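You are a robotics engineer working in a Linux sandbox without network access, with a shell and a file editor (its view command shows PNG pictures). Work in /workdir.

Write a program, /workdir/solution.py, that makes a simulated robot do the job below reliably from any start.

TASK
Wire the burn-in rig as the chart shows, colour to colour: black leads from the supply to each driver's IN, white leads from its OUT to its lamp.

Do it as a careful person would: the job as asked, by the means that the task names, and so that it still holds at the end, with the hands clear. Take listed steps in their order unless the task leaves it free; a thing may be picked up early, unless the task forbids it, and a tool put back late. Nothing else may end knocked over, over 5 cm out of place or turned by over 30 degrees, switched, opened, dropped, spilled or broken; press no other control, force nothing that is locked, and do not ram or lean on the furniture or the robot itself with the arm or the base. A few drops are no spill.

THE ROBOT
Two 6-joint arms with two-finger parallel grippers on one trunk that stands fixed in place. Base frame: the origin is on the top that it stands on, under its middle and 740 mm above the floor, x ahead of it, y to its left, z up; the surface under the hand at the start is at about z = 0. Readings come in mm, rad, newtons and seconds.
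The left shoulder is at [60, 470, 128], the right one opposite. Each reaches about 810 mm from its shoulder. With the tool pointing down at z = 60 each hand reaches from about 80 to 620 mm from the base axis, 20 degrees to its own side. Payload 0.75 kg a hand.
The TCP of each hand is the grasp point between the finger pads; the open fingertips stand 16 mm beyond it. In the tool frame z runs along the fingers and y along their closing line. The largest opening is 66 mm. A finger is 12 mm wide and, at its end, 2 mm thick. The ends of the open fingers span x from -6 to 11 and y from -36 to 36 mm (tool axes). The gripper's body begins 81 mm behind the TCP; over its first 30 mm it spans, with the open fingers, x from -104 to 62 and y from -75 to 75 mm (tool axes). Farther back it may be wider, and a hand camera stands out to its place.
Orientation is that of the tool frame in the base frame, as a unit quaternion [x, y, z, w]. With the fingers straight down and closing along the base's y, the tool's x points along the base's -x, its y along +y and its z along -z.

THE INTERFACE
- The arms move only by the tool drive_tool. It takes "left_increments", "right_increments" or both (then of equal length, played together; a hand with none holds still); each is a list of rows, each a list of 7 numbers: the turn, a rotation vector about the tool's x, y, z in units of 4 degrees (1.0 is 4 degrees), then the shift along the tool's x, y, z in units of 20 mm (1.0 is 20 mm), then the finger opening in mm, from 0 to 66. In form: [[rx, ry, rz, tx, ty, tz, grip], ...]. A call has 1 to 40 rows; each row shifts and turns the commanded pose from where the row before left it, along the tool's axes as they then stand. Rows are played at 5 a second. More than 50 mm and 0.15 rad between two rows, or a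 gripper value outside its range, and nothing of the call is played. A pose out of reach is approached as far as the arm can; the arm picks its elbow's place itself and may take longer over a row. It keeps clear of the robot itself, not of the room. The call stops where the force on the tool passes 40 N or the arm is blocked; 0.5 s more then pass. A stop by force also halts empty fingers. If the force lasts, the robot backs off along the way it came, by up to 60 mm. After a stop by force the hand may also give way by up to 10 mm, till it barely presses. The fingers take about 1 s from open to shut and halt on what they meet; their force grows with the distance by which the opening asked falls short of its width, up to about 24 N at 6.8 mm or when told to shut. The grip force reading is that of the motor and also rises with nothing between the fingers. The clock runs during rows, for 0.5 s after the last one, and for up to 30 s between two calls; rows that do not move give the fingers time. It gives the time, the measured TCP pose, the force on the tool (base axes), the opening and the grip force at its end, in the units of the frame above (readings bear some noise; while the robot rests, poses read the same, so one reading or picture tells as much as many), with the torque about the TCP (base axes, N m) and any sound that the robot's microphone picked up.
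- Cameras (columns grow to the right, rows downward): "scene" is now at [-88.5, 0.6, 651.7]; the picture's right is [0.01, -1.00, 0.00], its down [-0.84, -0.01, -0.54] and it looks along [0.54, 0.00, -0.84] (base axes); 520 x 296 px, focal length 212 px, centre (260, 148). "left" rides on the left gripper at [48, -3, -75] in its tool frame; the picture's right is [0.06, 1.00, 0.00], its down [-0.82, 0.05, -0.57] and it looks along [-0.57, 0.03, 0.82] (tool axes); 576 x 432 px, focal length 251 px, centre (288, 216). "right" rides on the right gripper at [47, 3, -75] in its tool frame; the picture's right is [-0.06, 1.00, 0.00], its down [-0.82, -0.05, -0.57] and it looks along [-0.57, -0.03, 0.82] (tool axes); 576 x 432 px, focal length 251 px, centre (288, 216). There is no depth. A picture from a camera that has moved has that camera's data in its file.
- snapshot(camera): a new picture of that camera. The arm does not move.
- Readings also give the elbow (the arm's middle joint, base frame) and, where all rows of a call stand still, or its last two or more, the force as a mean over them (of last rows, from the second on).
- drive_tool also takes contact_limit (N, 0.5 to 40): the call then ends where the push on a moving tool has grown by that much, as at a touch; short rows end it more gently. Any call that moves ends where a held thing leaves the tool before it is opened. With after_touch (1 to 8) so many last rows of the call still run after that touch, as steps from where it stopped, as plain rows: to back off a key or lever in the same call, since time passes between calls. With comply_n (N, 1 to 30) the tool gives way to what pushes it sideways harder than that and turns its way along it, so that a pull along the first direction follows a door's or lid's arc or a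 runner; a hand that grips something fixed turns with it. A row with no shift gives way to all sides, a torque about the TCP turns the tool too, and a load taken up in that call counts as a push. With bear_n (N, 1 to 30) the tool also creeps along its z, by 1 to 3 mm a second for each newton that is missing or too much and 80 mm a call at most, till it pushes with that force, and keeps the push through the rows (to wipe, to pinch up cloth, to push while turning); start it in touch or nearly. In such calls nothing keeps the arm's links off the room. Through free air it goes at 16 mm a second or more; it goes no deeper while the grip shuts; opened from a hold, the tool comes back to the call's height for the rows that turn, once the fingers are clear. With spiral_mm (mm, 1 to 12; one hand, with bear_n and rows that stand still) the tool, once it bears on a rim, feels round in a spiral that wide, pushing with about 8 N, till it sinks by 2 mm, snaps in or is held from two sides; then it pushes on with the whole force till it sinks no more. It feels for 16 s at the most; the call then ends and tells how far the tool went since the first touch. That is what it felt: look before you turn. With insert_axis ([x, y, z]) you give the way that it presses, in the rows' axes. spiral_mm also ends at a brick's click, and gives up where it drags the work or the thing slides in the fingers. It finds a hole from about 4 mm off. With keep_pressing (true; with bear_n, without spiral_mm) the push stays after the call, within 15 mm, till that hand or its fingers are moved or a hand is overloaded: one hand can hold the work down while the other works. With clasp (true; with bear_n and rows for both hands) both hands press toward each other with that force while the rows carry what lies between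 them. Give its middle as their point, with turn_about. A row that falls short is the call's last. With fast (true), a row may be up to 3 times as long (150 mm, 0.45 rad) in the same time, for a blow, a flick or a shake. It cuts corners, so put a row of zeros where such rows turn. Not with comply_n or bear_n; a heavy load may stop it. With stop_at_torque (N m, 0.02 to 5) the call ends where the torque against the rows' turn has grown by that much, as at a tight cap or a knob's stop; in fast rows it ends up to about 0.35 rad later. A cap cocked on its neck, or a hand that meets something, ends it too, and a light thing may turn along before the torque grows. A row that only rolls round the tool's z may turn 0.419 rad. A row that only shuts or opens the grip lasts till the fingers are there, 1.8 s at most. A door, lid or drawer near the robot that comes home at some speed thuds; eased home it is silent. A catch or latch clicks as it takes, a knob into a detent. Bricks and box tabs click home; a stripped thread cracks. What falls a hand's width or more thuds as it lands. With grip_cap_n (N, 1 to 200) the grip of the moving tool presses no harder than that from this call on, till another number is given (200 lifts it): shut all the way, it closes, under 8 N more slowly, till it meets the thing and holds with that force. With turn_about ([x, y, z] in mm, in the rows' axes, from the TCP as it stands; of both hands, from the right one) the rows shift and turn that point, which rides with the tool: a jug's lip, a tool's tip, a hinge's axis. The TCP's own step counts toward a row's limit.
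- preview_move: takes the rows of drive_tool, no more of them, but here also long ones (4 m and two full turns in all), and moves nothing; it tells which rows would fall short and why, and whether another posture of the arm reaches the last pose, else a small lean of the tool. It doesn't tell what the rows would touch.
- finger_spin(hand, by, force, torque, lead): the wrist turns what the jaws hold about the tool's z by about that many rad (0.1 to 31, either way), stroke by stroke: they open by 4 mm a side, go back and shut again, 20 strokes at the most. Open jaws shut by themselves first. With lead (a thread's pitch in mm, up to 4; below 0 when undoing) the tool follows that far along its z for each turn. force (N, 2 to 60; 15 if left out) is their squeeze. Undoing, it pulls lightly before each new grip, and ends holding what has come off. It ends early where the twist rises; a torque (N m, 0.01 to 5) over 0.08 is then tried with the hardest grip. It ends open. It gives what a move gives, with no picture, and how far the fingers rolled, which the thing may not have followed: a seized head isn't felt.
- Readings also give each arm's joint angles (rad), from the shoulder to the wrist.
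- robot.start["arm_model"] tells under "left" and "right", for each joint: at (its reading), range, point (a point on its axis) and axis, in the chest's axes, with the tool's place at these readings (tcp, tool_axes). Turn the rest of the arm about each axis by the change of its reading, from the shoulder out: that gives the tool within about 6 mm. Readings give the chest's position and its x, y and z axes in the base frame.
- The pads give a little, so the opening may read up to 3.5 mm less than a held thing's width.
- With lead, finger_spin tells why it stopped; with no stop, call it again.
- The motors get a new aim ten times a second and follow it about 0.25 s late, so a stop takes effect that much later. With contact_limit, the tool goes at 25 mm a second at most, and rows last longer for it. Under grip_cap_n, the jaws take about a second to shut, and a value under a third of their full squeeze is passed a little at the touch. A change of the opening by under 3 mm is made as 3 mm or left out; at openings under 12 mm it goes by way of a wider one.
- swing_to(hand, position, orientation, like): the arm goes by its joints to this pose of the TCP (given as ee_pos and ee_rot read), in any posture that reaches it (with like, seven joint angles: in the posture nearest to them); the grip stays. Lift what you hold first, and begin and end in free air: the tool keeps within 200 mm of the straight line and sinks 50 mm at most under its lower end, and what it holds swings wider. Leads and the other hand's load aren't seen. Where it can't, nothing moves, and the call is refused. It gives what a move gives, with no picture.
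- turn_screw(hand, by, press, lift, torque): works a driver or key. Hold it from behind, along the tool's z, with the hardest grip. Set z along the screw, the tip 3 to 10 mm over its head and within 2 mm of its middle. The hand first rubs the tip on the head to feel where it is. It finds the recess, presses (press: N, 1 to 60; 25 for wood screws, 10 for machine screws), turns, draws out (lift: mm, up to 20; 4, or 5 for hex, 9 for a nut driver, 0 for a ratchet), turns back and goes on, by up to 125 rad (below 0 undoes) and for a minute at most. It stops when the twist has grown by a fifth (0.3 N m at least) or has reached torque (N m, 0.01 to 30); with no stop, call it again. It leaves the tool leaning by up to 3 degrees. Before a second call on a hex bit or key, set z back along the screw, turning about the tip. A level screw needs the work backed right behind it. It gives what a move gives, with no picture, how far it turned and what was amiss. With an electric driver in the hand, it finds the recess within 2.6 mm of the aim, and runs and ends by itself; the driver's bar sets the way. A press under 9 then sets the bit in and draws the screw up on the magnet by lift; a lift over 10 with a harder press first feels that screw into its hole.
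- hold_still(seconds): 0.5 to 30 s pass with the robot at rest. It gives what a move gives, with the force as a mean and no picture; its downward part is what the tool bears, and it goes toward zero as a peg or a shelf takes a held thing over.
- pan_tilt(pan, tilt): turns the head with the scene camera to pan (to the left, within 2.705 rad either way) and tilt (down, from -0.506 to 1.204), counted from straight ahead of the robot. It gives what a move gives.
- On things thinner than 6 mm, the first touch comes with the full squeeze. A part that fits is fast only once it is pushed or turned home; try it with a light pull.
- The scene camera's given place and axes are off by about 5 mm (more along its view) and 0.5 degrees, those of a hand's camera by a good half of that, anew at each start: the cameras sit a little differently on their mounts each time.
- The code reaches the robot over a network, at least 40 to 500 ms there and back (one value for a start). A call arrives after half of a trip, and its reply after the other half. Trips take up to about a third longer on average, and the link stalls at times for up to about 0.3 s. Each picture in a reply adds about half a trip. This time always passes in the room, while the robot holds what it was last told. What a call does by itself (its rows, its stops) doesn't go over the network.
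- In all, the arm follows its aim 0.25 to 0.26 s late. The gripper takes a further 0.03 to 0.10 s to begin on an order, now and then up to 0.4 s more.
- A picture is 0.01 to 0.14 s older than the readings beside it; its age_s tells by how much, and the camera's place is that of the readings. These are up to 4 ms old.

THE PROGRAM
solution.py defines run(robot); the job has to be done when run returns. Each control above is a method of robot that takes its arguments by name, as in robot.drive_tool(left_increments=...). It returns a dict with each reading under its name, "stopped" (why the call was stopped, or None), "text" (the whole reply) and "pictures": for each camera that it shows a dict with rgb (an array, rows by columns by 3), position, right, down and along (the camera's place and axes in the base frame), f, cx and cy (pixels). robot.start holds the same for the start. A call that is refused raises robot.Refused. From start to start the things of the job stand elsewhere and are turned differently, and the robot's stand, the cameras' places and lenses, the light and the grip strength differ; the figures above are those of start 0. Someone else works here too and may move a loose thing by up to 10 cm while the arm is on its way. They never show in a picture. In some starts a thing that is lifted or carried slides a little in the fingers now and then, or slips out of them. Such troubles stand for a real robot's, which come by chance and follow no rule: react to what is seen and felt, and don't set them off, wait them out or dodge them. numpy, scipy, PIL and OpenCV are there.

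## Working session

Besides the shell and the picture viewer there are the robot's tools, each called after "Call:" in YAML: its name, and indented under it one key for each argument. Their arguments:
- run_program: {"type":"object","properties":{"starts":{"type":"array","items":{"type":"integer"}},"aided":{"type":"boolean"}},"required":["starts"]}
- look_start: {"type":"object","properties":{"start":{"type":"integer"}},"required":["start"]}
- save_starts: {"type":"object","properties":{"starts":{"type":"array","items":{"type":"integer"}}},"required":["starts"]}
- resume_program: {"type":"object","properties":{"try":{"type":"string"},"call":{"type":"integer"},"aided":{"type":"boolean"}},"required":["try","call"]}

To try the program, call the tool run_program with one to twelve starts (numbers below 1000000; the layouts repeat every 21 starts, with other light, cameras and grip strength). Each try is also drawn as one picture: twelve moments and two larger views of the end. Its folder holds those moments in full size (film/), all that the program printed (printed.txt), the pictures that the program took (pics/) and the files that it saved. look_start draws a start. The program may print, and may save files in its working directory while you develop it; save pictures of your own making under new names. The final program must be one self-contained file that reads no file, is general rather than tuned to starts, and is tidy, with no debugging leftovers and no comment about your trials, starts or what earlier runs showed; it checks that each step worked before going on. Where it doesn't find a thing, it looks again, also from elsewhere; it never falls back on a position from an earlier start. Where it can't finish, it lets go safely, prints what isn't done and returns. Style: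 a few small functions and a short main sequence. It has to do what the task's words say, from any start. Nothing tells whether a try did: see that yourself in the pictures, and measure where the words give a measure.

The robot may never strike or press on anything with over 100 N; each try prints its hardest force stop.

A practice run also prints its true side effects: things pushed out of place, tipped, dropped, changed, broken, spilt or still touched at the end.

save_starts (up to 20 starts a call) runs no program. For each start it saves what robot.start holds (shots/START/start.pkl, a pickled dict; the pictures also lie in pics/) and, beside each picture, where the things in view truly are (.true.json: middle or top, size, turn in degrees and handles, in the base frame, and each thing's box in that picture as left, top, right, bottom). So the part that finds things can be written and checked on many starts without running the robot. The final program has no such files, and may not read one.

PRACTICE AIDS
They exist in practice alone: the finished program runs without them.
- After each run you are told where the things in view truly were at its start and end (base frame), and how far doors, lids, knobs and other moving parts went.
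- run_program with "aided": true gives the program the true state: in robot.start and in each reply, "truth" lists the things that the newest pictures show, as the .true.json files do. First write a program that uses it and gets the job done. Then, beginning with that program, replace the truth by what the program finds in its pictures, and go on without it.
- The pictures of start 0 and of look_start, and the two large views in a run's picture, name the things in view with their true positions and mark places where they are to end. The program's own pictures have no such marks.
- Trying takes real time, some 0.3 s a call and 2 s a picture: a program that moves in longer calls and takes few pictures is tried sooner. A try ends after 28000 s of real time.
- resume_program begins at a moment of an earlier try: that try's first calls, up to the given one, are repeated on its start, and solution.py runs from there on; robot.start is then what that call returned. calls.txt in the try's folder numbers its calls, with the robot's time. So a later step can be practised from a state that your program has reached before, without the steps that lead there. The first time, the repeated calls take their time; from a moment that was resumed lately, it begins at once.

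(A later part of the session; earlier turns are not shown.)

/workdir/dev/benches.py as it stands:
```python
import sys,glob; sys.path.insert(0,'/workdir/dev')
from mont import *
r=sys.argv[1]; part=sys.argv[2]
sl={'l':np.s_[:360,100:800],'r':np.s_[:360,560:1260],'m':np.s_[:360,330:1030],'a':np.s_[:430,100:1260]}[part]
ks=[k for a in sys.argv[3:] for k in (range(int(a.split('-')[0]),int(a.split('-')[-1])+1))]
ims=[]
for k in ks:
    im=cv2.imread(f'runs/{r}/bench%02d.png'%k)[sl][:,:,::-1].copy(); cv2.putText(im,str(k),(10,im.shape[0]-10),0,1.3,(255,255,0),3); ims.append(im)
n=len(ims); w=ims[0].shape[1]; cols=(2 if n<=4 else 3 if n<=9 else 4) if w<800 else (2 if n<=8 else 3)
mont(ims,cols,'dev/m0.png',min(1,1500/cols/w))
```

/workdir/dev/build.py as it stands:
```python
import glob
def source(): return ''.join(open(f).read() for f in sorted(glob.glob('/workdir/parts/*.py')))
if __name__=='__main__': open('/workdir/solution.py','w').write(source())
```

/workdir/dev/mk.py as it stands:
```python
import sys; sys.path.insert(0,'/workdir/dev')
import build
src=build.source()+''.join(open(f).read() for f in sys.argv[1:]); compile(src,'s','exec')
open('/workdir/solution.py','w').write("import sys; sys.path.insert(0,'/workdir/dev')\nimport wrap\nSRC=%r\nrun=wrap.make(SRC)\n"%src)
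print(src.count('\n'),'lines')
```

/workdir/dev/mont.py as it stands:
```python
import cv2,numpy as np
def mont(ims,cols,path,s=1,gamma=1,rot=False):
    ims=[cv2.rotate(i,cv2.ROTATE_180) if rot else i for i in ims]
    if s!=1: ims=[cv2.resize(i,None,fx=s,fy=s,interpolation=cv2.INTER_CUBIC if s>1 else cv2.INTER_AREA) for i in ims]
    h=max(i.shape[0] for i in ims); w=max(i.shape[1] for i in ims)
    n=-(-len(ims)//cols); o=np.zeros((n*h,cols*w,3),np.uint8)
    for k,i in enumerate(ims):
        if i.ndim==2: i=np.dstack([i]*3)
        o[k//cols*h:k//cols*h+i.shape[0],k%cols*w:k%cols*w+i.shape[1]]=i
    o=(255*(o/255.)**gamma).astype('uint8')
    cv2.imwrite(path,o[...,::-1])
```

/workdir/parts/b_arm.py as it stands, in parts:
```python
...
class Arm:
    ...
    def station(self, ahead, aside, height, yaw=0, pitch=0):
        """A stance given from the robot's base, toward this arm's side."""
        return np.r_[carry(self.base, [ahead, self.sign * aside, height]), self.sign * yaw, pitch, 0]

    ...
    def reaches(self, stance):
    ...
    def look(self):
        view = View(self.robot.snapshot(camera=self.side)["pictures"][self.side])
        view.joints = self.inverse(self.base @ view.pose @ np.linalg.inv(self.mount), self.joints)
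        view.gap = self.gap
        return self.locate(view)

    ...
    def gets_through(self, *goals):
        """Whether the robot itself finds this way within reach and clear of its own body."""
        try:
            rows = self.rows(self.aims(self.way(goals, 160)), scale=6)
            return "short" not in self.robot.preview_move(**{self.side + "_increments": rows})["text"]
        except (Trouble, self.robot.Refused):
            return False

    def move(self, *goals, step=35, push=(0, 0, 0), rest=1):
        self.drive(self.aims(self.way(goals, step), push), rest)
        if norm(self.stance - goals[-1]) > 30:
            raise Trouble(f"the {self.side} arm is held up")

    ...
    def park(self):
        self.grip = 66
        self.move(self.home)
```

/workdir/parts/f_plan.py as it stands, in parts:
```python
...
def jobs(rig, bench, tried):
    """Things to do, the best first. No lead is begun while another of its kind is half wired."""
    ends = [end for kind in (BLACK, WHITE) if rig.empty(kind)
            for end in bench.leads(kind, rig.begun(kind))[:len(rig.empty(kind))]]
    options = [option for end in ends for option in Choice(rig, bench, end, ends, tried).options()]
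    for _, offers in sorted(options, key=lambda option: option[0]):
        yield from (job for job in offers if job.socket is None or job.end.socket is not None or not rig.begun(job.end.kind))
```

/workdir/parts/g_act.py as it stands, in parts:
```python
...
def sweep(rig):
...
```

View /workdir/dev/m0.png

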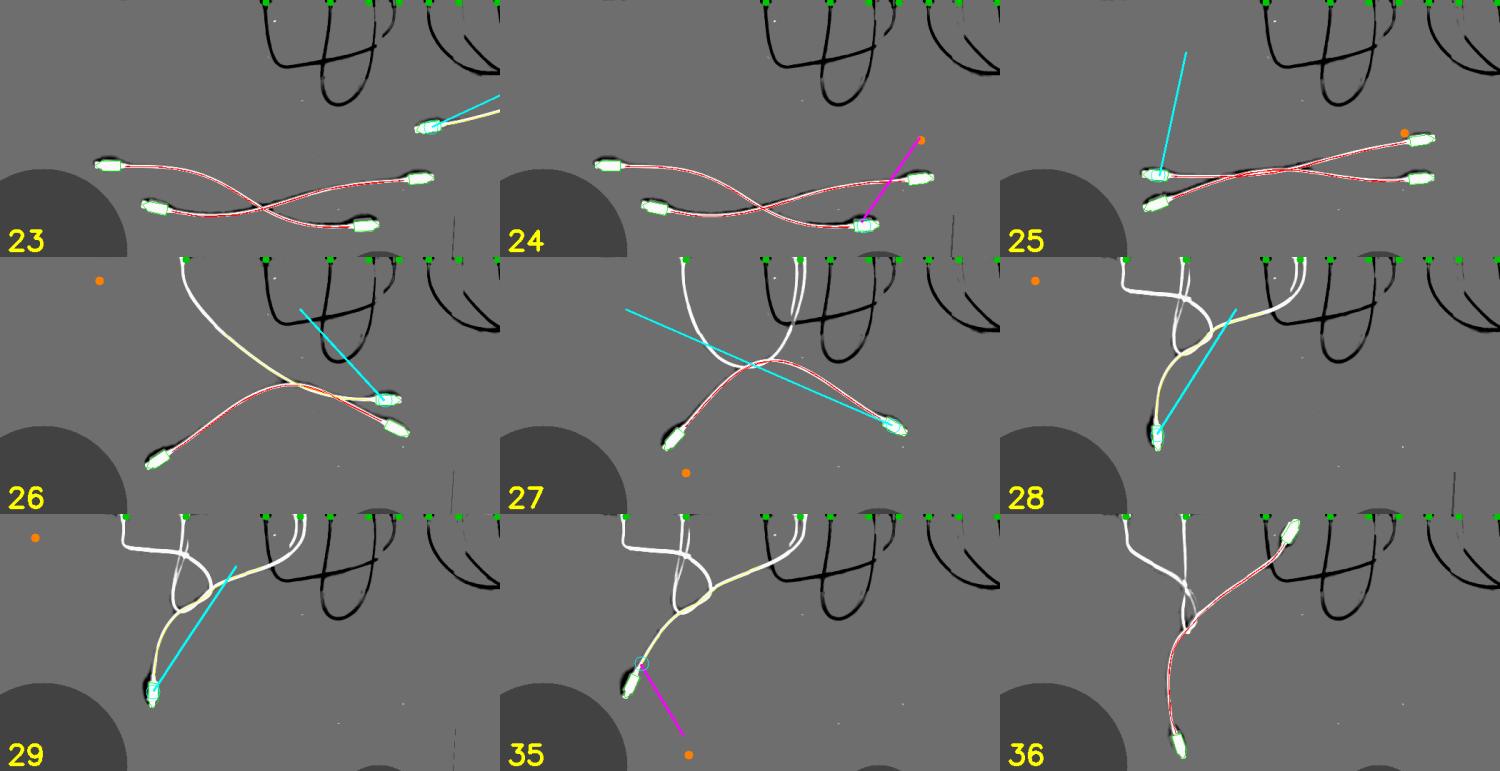

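```bash
cd /workdir && sed -n '/== cycle 15 /,/== cycle 16 /p' runs/025_start16/fine.txt | grep -v 'sweep\|leads' | cut -c1-170; sed -n '/== cycle 9 /,/== cycle 27 /p' runs/025_start8/detail.txt | grep -v 'leads' | cut -c1-150
```

```text
== cycle 15 filled 7 t 1289.4 call 836 real 619
     1392.4 park l [-166.7  468.7  298.5   -0.1   -0.1    0.1] 66.1 [-4.2, 1.3, -6.5]  
     1414.3 park r [-164.6 -369.5  299.1   -0.2   -0.     0.3] 66.1 [-4.4, -1.4, -6.1]  
  job r black plug [-321.8 -112.8  167.2] lean 0.0 -> shift [-279.8  -93.   174.4    0. ]
     1423.8 look_closely r [-322.3 -114.2   99.6  167.6   -0.1   -0.2] 66.1 [0.0, -6.1, 0.7]  
   close [ 0.8 -1.4  1.5] crowding 0.32
     1425.3 take_hold r [-319.3 -116.5   90.3  168.7    0.3   -0. ] 24.3 [-1.7, 0.5, 3.7]  
     1427.0 take_hold r [-320.3 -114.2   37.   168.6   -0.3    0. ] 24.3 [0.4, 1.4, 4.2]  
     1428.1 take_hold r [-319.7 -114.9   36.4  168.7    0.3    0.1] 24.3 [-0.1, 4.9, -1.0]  
     1430.3 take_hold r [-318.5 -112.7   27.7  168.6   -0.    -1. ] 25.4 [-1.0, -4.2, 27.7]  
     1431.3 take_hold r [-318.4 -112.5   28.2  168.6   -0.1   -1.1] 24.5 [0.6, 1.9, 3.4]  
     1433.8 take_hold r [-320.1 -112.    28.7  168.6   -0.    -1.2] 0.0 [-0.3, 2.4, -0.4]  
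   held 0.0 off [-1.1  2.6  9.2 -0.2 -0.  -1.2]
  TROUBLE in check_hold : the right hand holds 0.0 mm and not 14
     1435.9 stand_clear r [-319.9 -111.8   28.9  168.6   -0.    -1.3] 23.9 [-1.2, -2.1, -1.1]  
     1437.6 stand_clear r [-320.  -112.7  106.8  168.6   -0.3   -1.6] 23.9 [-0.3, 1.4, -5.7]  
     1443.6 park r [-164.6 -370.6  300.5   -0.2    0.2   -0.1] 65.5 [-4.8, -0.4, -6.8]  
     1444.5 anchor r [-164.6 -370.7  300.6   -0.2    0.1   -0.1] 65.5 [1.1, -0.1, 2.7]  
== cycle 16 filled 7 t 1392.4 call 880 real 651
== cycle 9 filled 6 t 844.8 call 557 real 373
  job l black cable [-149.5  147.7   17.3] lean 0.0 -> shift [-166.1  194.2   26.8    0. ]
   close [-0.7  2.1  0. ] crowding 0.00
   held 1.6 off [ 0.1  1.5  0.7 -0.   0.   0.1]
== cycle 10 filled 6 t 910.1 call 602 real 402
  job l black plug [-81.1 162.5 -35.2] lean 0.0 -> shift [-82.8 261.4  30.7   0. ]
   close [-1.9 -0.3  0. ] crowding 0.45
  job l white plug [-131.7   32.4  -91.9] lean 0.0 -> shift [-370.3  153.8 -136.8    0. ]
   close [-0.4  0.3 -2.2] crowding 0.00
   held 12.9 off [-1.  -0.1 -0.8  0.1  0.1  0.1]
== cycle 11 filled 6 t 988.5 call 653 real 434
  job l black plug [-82.8 165.3 -28.4] lean 0.0 -> 117 [-75 117   0   0]
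   close [-1.7 -0.1  3.8] crowding 0.51
  job l black plug [-356.5  106.8 -134.6] lean 0.0 -> shift [-455.    88.2 -138.1    0. ]
   close [ 2.  -0.7  5.2] crowding 0.00
   held 12.9 off [-0.   2.  -0.2  0.1 -0.  -0.1]
== cycle 12 filled 6 t 1066.3 call 705 real 464
  job l black plug [-160.4  146.6  -14.4] lean 0.0 -> 117 [-75 117   0   0]
   close [-3.3  0.5  0.8] crowding 0.44
  job l black plug [-448.1   97.2 -138.5] lean 0.0 -> shift [-406.2   97.6 -168.7    0. ]
   close [-4.7 -3.5 -0.8] crowding 0.00
   held 12.9 off [-0.3  1.6  0.1 -0.2  0.1 -0.3]
== cycle 13 filled 6 t 1144.0 call 756 real 495
  job l black plug [-152.4  154.7  -50.3] lean 0.0 -> 117 [-75 117   0   0]
   close [-1.4 -0.4 -2.2] crowding 0.13
   held 12.9 off [-2.   1.9 -2.4 -0.2 -0.9 -0.4]
   in hand [-4.9  0.  11. ] -> [-6.6  1.2 10.4] pitch 3 gap 12.9 hole [ 0.  -0.1  0.1]
   felt 1.9
   press True 10.6 [-0.4, -0.1, -1.5]
== cycle 14 filled 7 t 1242.2 call 821 real 558
  job l black plug [-325.8  113.1    2. ] lean 0.0 -> shift [-287.8  153.4   -8.2    0. ]
   close [ 5.3  1.8 -3. ] crowding 0.44
  job l black cable [-284.   116.7   10. ] lean 0.0 -> shift [-246.   149.2   -0.2    0. ]
   close [-0.9  4.9  0. ] crowding 0.09
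  job l black cable [-264.2  118.8    2. ] lean 0.0 -> shift [-226.1  148.1   -8.2    0. ]
   close [-0.1  2.   0. ] crowding 0.13
  job r white plug [ -63.9 -362.8  -18.4] lean 0.0 -> -403 [ -75 -403    0    0]
   close [-1.6  0.4 -0.8] crowding 0.00
   held 12.9 off [-1.7  0.9 -1.7 -0.1 -0.6  0.3]
   in hand [-4.  -0.   9.3] -> [-3.6  0.4  8.1] pitch -1 gap 12.9 hole [ 0.  -0.  -0.4]
   felt 0.7
   press True 8.4 [1.9, -0.2, -3.5]
== cycle 15 filled 8 t 1305.4 call 911 real 624
  job r white plug [-356.3 -264.9  152.7] lean 0.0 -> -159 [ -75 -159    0    0]
   close [ 4.   0.3 -1.5] crowding 0.00
   held 12.9 off [-1.3 -0.7  0.5  0.1 -0.1 -0.1]
   in hand [-1.1 -0.  11.5] -> [0.2 0.6 9.4] pitch -1 gap 12.9 hole [ 0.   0.3 -0.1]
   felt 2.7
   press True 9.4 [-5.6, -5.8, -8.3]
== cycle 16 filled 9 t 1387.9 call 973 real 679
  job l black plug [-325.2  113.3    2. ] lean 0.0 -> shift [-287.2  153.6   -8.3    0. ]
   close [ 4.6  1.7 -2.2] crowding 0.22
   held 0.0 off [-0.4 -1.3  9.3  0.1 -0.3 -0.9]
  TROUBLE in check_hold : the left hand holds 0.0 mm and not 14
== cycle 17 filled 9 t 1529.1 call 1016 real 706
  job l black plug [-324.5  110.7    5.3] lean 0.0 -> shift [-286.5  171.1  -12.1    0. ]
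   close [  4.4   1.3 -10.5] crowding 0.30
   held 0.0 off [ 0.6 -8.1 14.7  0.2  0.1 -3.5]
  TROUBLE in check_hold : the left hand holds 0.0 mm and not 14
== cycle 18 filled 9 t 1591.9 call 1060 real 734
  job l black plug [-326.4  107.5    0. ] lean 0.0 -> shift [-288.4  147.7   -6.9    0. ]
   close [ 6.1  2.4 -3.8] crowding 0.39
   held 0.0 off [ 0.8 -0.3  9.6 -0.7 -0.  -1. ]
  TROUBLE in check_hold : the left hand holds 0.0 mm and not 14
== cycle 19 filled 9 t 1653.0 call 1103 real 761
  job l black plug [-324.6  106.7    1.1] lean 0.0 -> shift [-286.6   66.3   11.4    0. ]
   close [ 4.8  2.2 -5.2] crowding 0.46
  TROUBLE in drive : the left arm did not get there: stopped in row 3 (left hand): the held thing left the tool; the commanded pose is now the measure
== cycle 20 filled 9 t 1714.2 call 1146 real 788
  job l black plug [-325.5  104.7    1. ] lean 0.0 -> shift [-287.5  144.9   -6.3    0. ]
   close [ 5.8  2.7 -5.2] crowding 0.44
   held 0.0 off [  0.3 -10.2  15.3  -0.2   0.1  -3.7]
  TROUBLE in check_hold : the left hand holds 0.0 mm and not 14
== cycle 21 filled 9 t 1777.2 call 1190 real 815
  job l black plug [-324.5  102.5    1.3] lean 0.0 -> shift [-286.4   62.1   12.3    0. ]
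   close [ 4.3  2.4 -5.2] crowding 0.44
   held 0.0 off [ 0.2 -8.5 14.6  0.4  0.4 -3.1]
  TROUBLE in check_hold : the left hand holds 0.0 mm and not 14
== cycle 22 filled 9 t 1839.0 call 1233 real 842
  job l black plug [-325.9  100.     1.9] lean 0.0 -> shift [-287.9  140.2   -5.2    0. ]
   close [ 6.7  2.2 -8.2] crowding 0.37
  TROUBLE in drive : the left arm did not get there: stopped in row 3 (left hand): the held thing left the tool; the commanded pose is now the measure
  TROUBLE in move : a pose is out of reach
== cycle 23 filled 9 t 1917.4 call 1290 real 878
  job l black plug [-323.1   92.9 -172.9] lean 0.0 -> 63 [-75  63   0   0]
   close [ 1.1  4.8 -9.8] crowding 0.40
  job l black cable [-281.6   99.4   11.1] lean 0.0 -> shift [-263.3  148.8   -3.6    0. ]
   close [-1.   4.9  0. ] crowding 0.27
  job l black cable [-222.4  108.2    3.1] lean 0.0 -> shift [-203.8  142.5  -11.6    0. ]
   close [-0.   0.7  0. ] crowding 0.02
   held 2.3 off [ 0.  -0.3  4.7 -0.2  0.  -0.1]
== cycle 24 filled 9 t 2002.9 call 1347 real 920
  job l black plug [-288.2  110.  -128. ] lean 0.0 -> 63 [-75  63   0   0]
   close [-3.1 -1.2 -0.8] crowding 0.12
   held 14.4 off [-1.2  1.6  1.   0.6 -0.1  0.1]
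  TROUBLE in check_hold : the left hand holds 14.4 mm and not 14
== cycle 25 filled 9 t 2070.5 call 1392 real 955
  job l black plug [-292.7  106.7 -130. ] lean 0.0 -> 63 [-75  63   0   0]
   close [0.6 1.6 3. ] crowding 0.39
  job l black cable [-265.7  138.8 -130. ] lean 0.0 -> shift [-232.8   25.2 -155.1    0. ]
   close [-0.8  0.6  0. ] crowding 0.01
   held 2.3 off [-0.1  0.3  1.4 -0.2 -0.   0.3]
== cycle 26 filled 9 t 2150.8 call 1442 real 992
  job l black plug [-277.7   -1.1 -145.3] lean 0.0 -> 63 [-75  63   0   0]
   close [1.4 0.4 0.8] crowding 0.00
   held 12.9 off [ 0.8  0.5 -0.5 -0.3 -0.4  0.4]
   in hand [-3.1 -0.  10.5] -> [-3.5  1.2  9.9] pitch 2 gap 12.9 hole [ 0.  -0.1  0.1]
   felt 1.5
   press True 10.3 [1.2, -0.4, 0.1]
== cycle 27 filled 10 t 2254.9 call 1508 real 1046
```

```bash
cd /workdir && python3 dev/benches.py 025_start8 l 9-17 22 23 24
```

```text
(no output)
```

View /workdir/dev/m0.png

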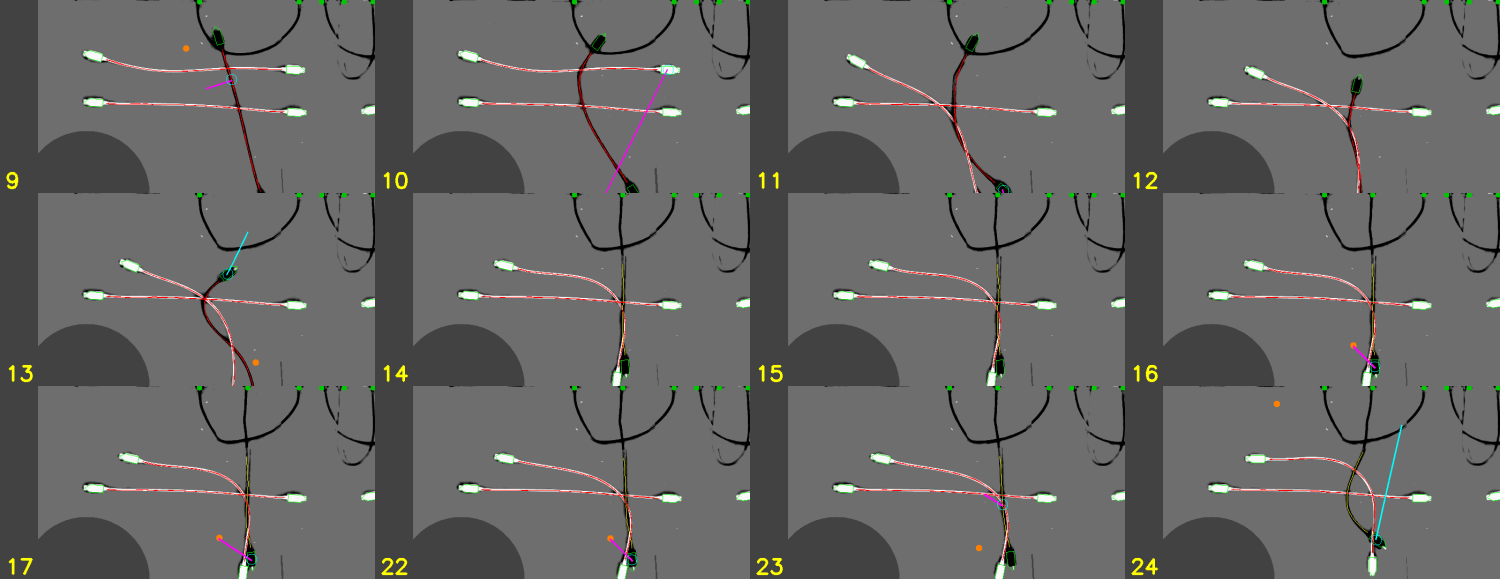

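```bash
cd /workdir && python3 dev/benches.py 025_start19 a 1-10 14-24 && python3 - <<'EOF'
import cv2
print(cv2.imread('/workdir/dev/m0.png').shape)
EOF
```

```text
(1295, 1500, 3)
```

View /workdir/dev/m0.png

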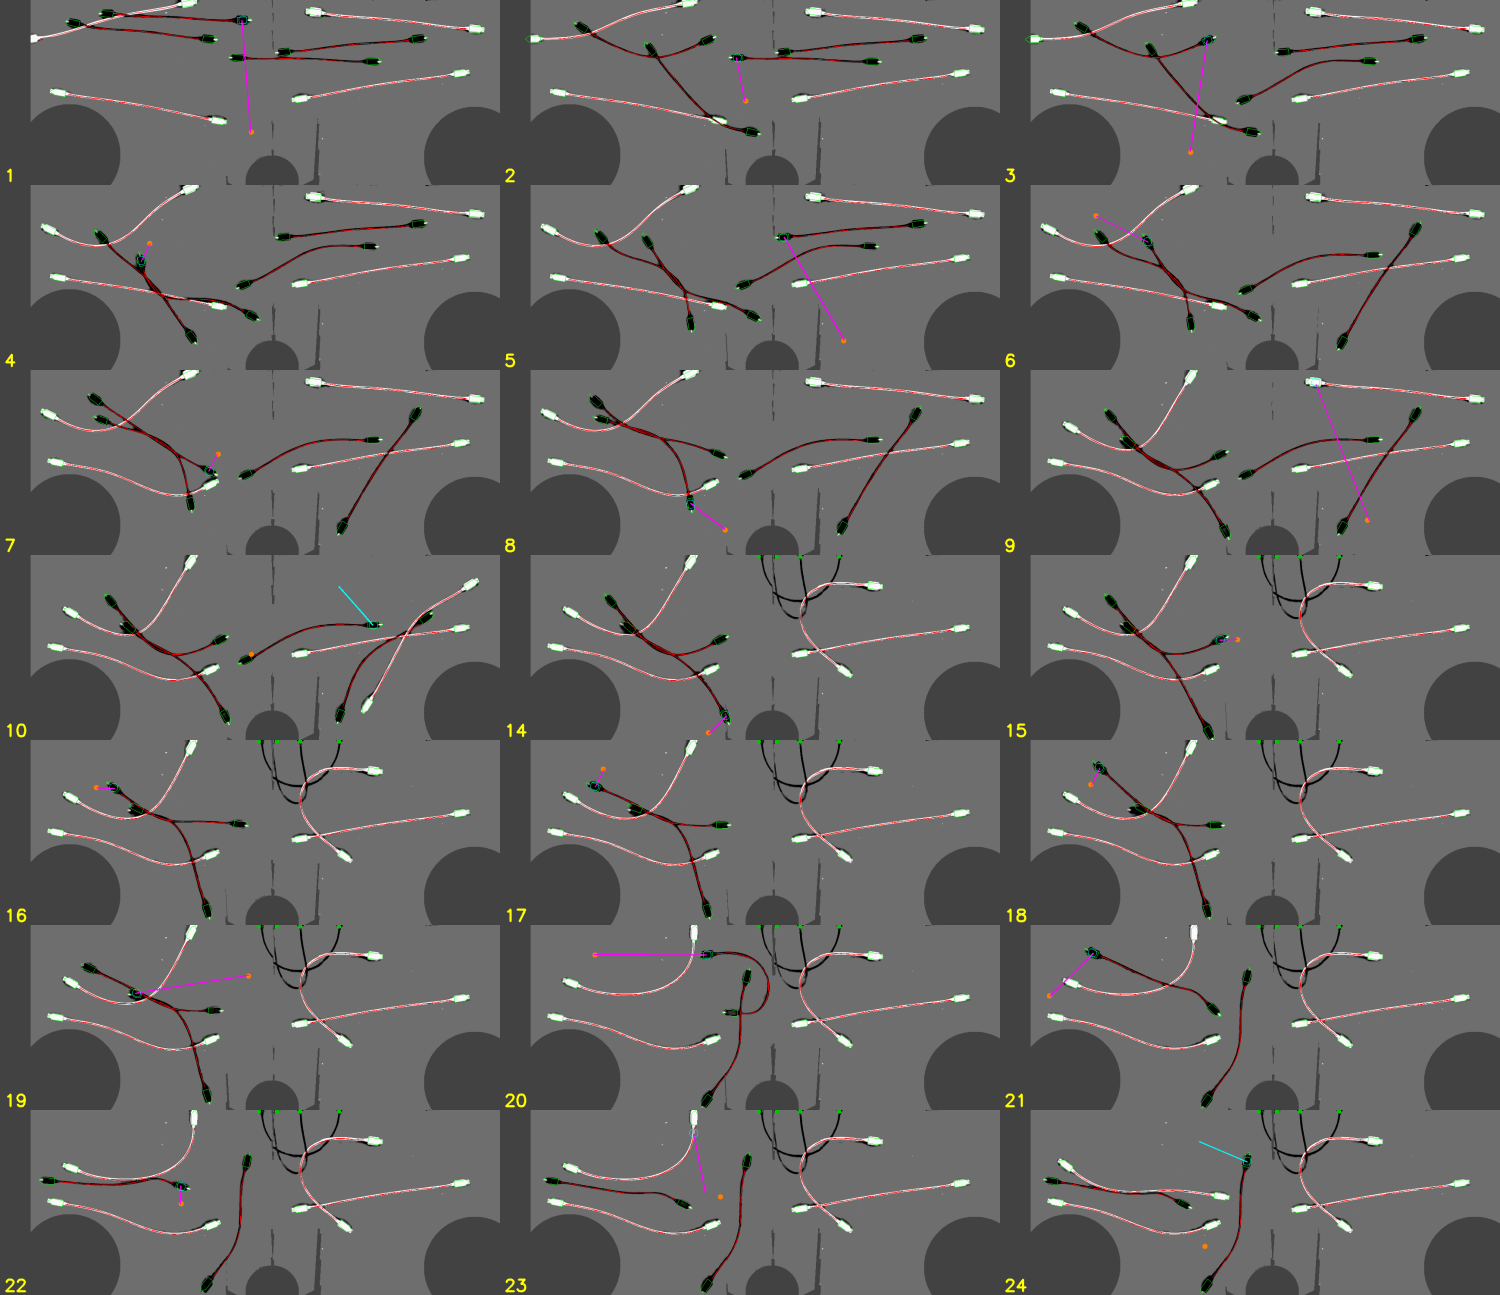

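```bash
cd /workdir && cat > dev/x_rows.py <<'EOF'


def extra(rig):
    for arm in rig.arms:
        for ahead, asides in ((310, range(30, 541, 85)), (395, range(455, 29, -85)), (140, range(115, 290, 85))):
            for aside in asides:
                stance = arm.station(ahead, aside, 180, -90, -10 if aside > 100 else -3)
                if arm.reaches(stance) and arm.gets_through(stance):
                    arm.move(stance, step=44, rest=3)
                    arm.look()
        arm.park()


def wire(rig):
    list(zip(range(1), jobs(rig, sweep(rig), [])))
    extra(rig)
EOF
python3 dev/mk.py dev/x_rows.py
```

```text
1109 lines
```

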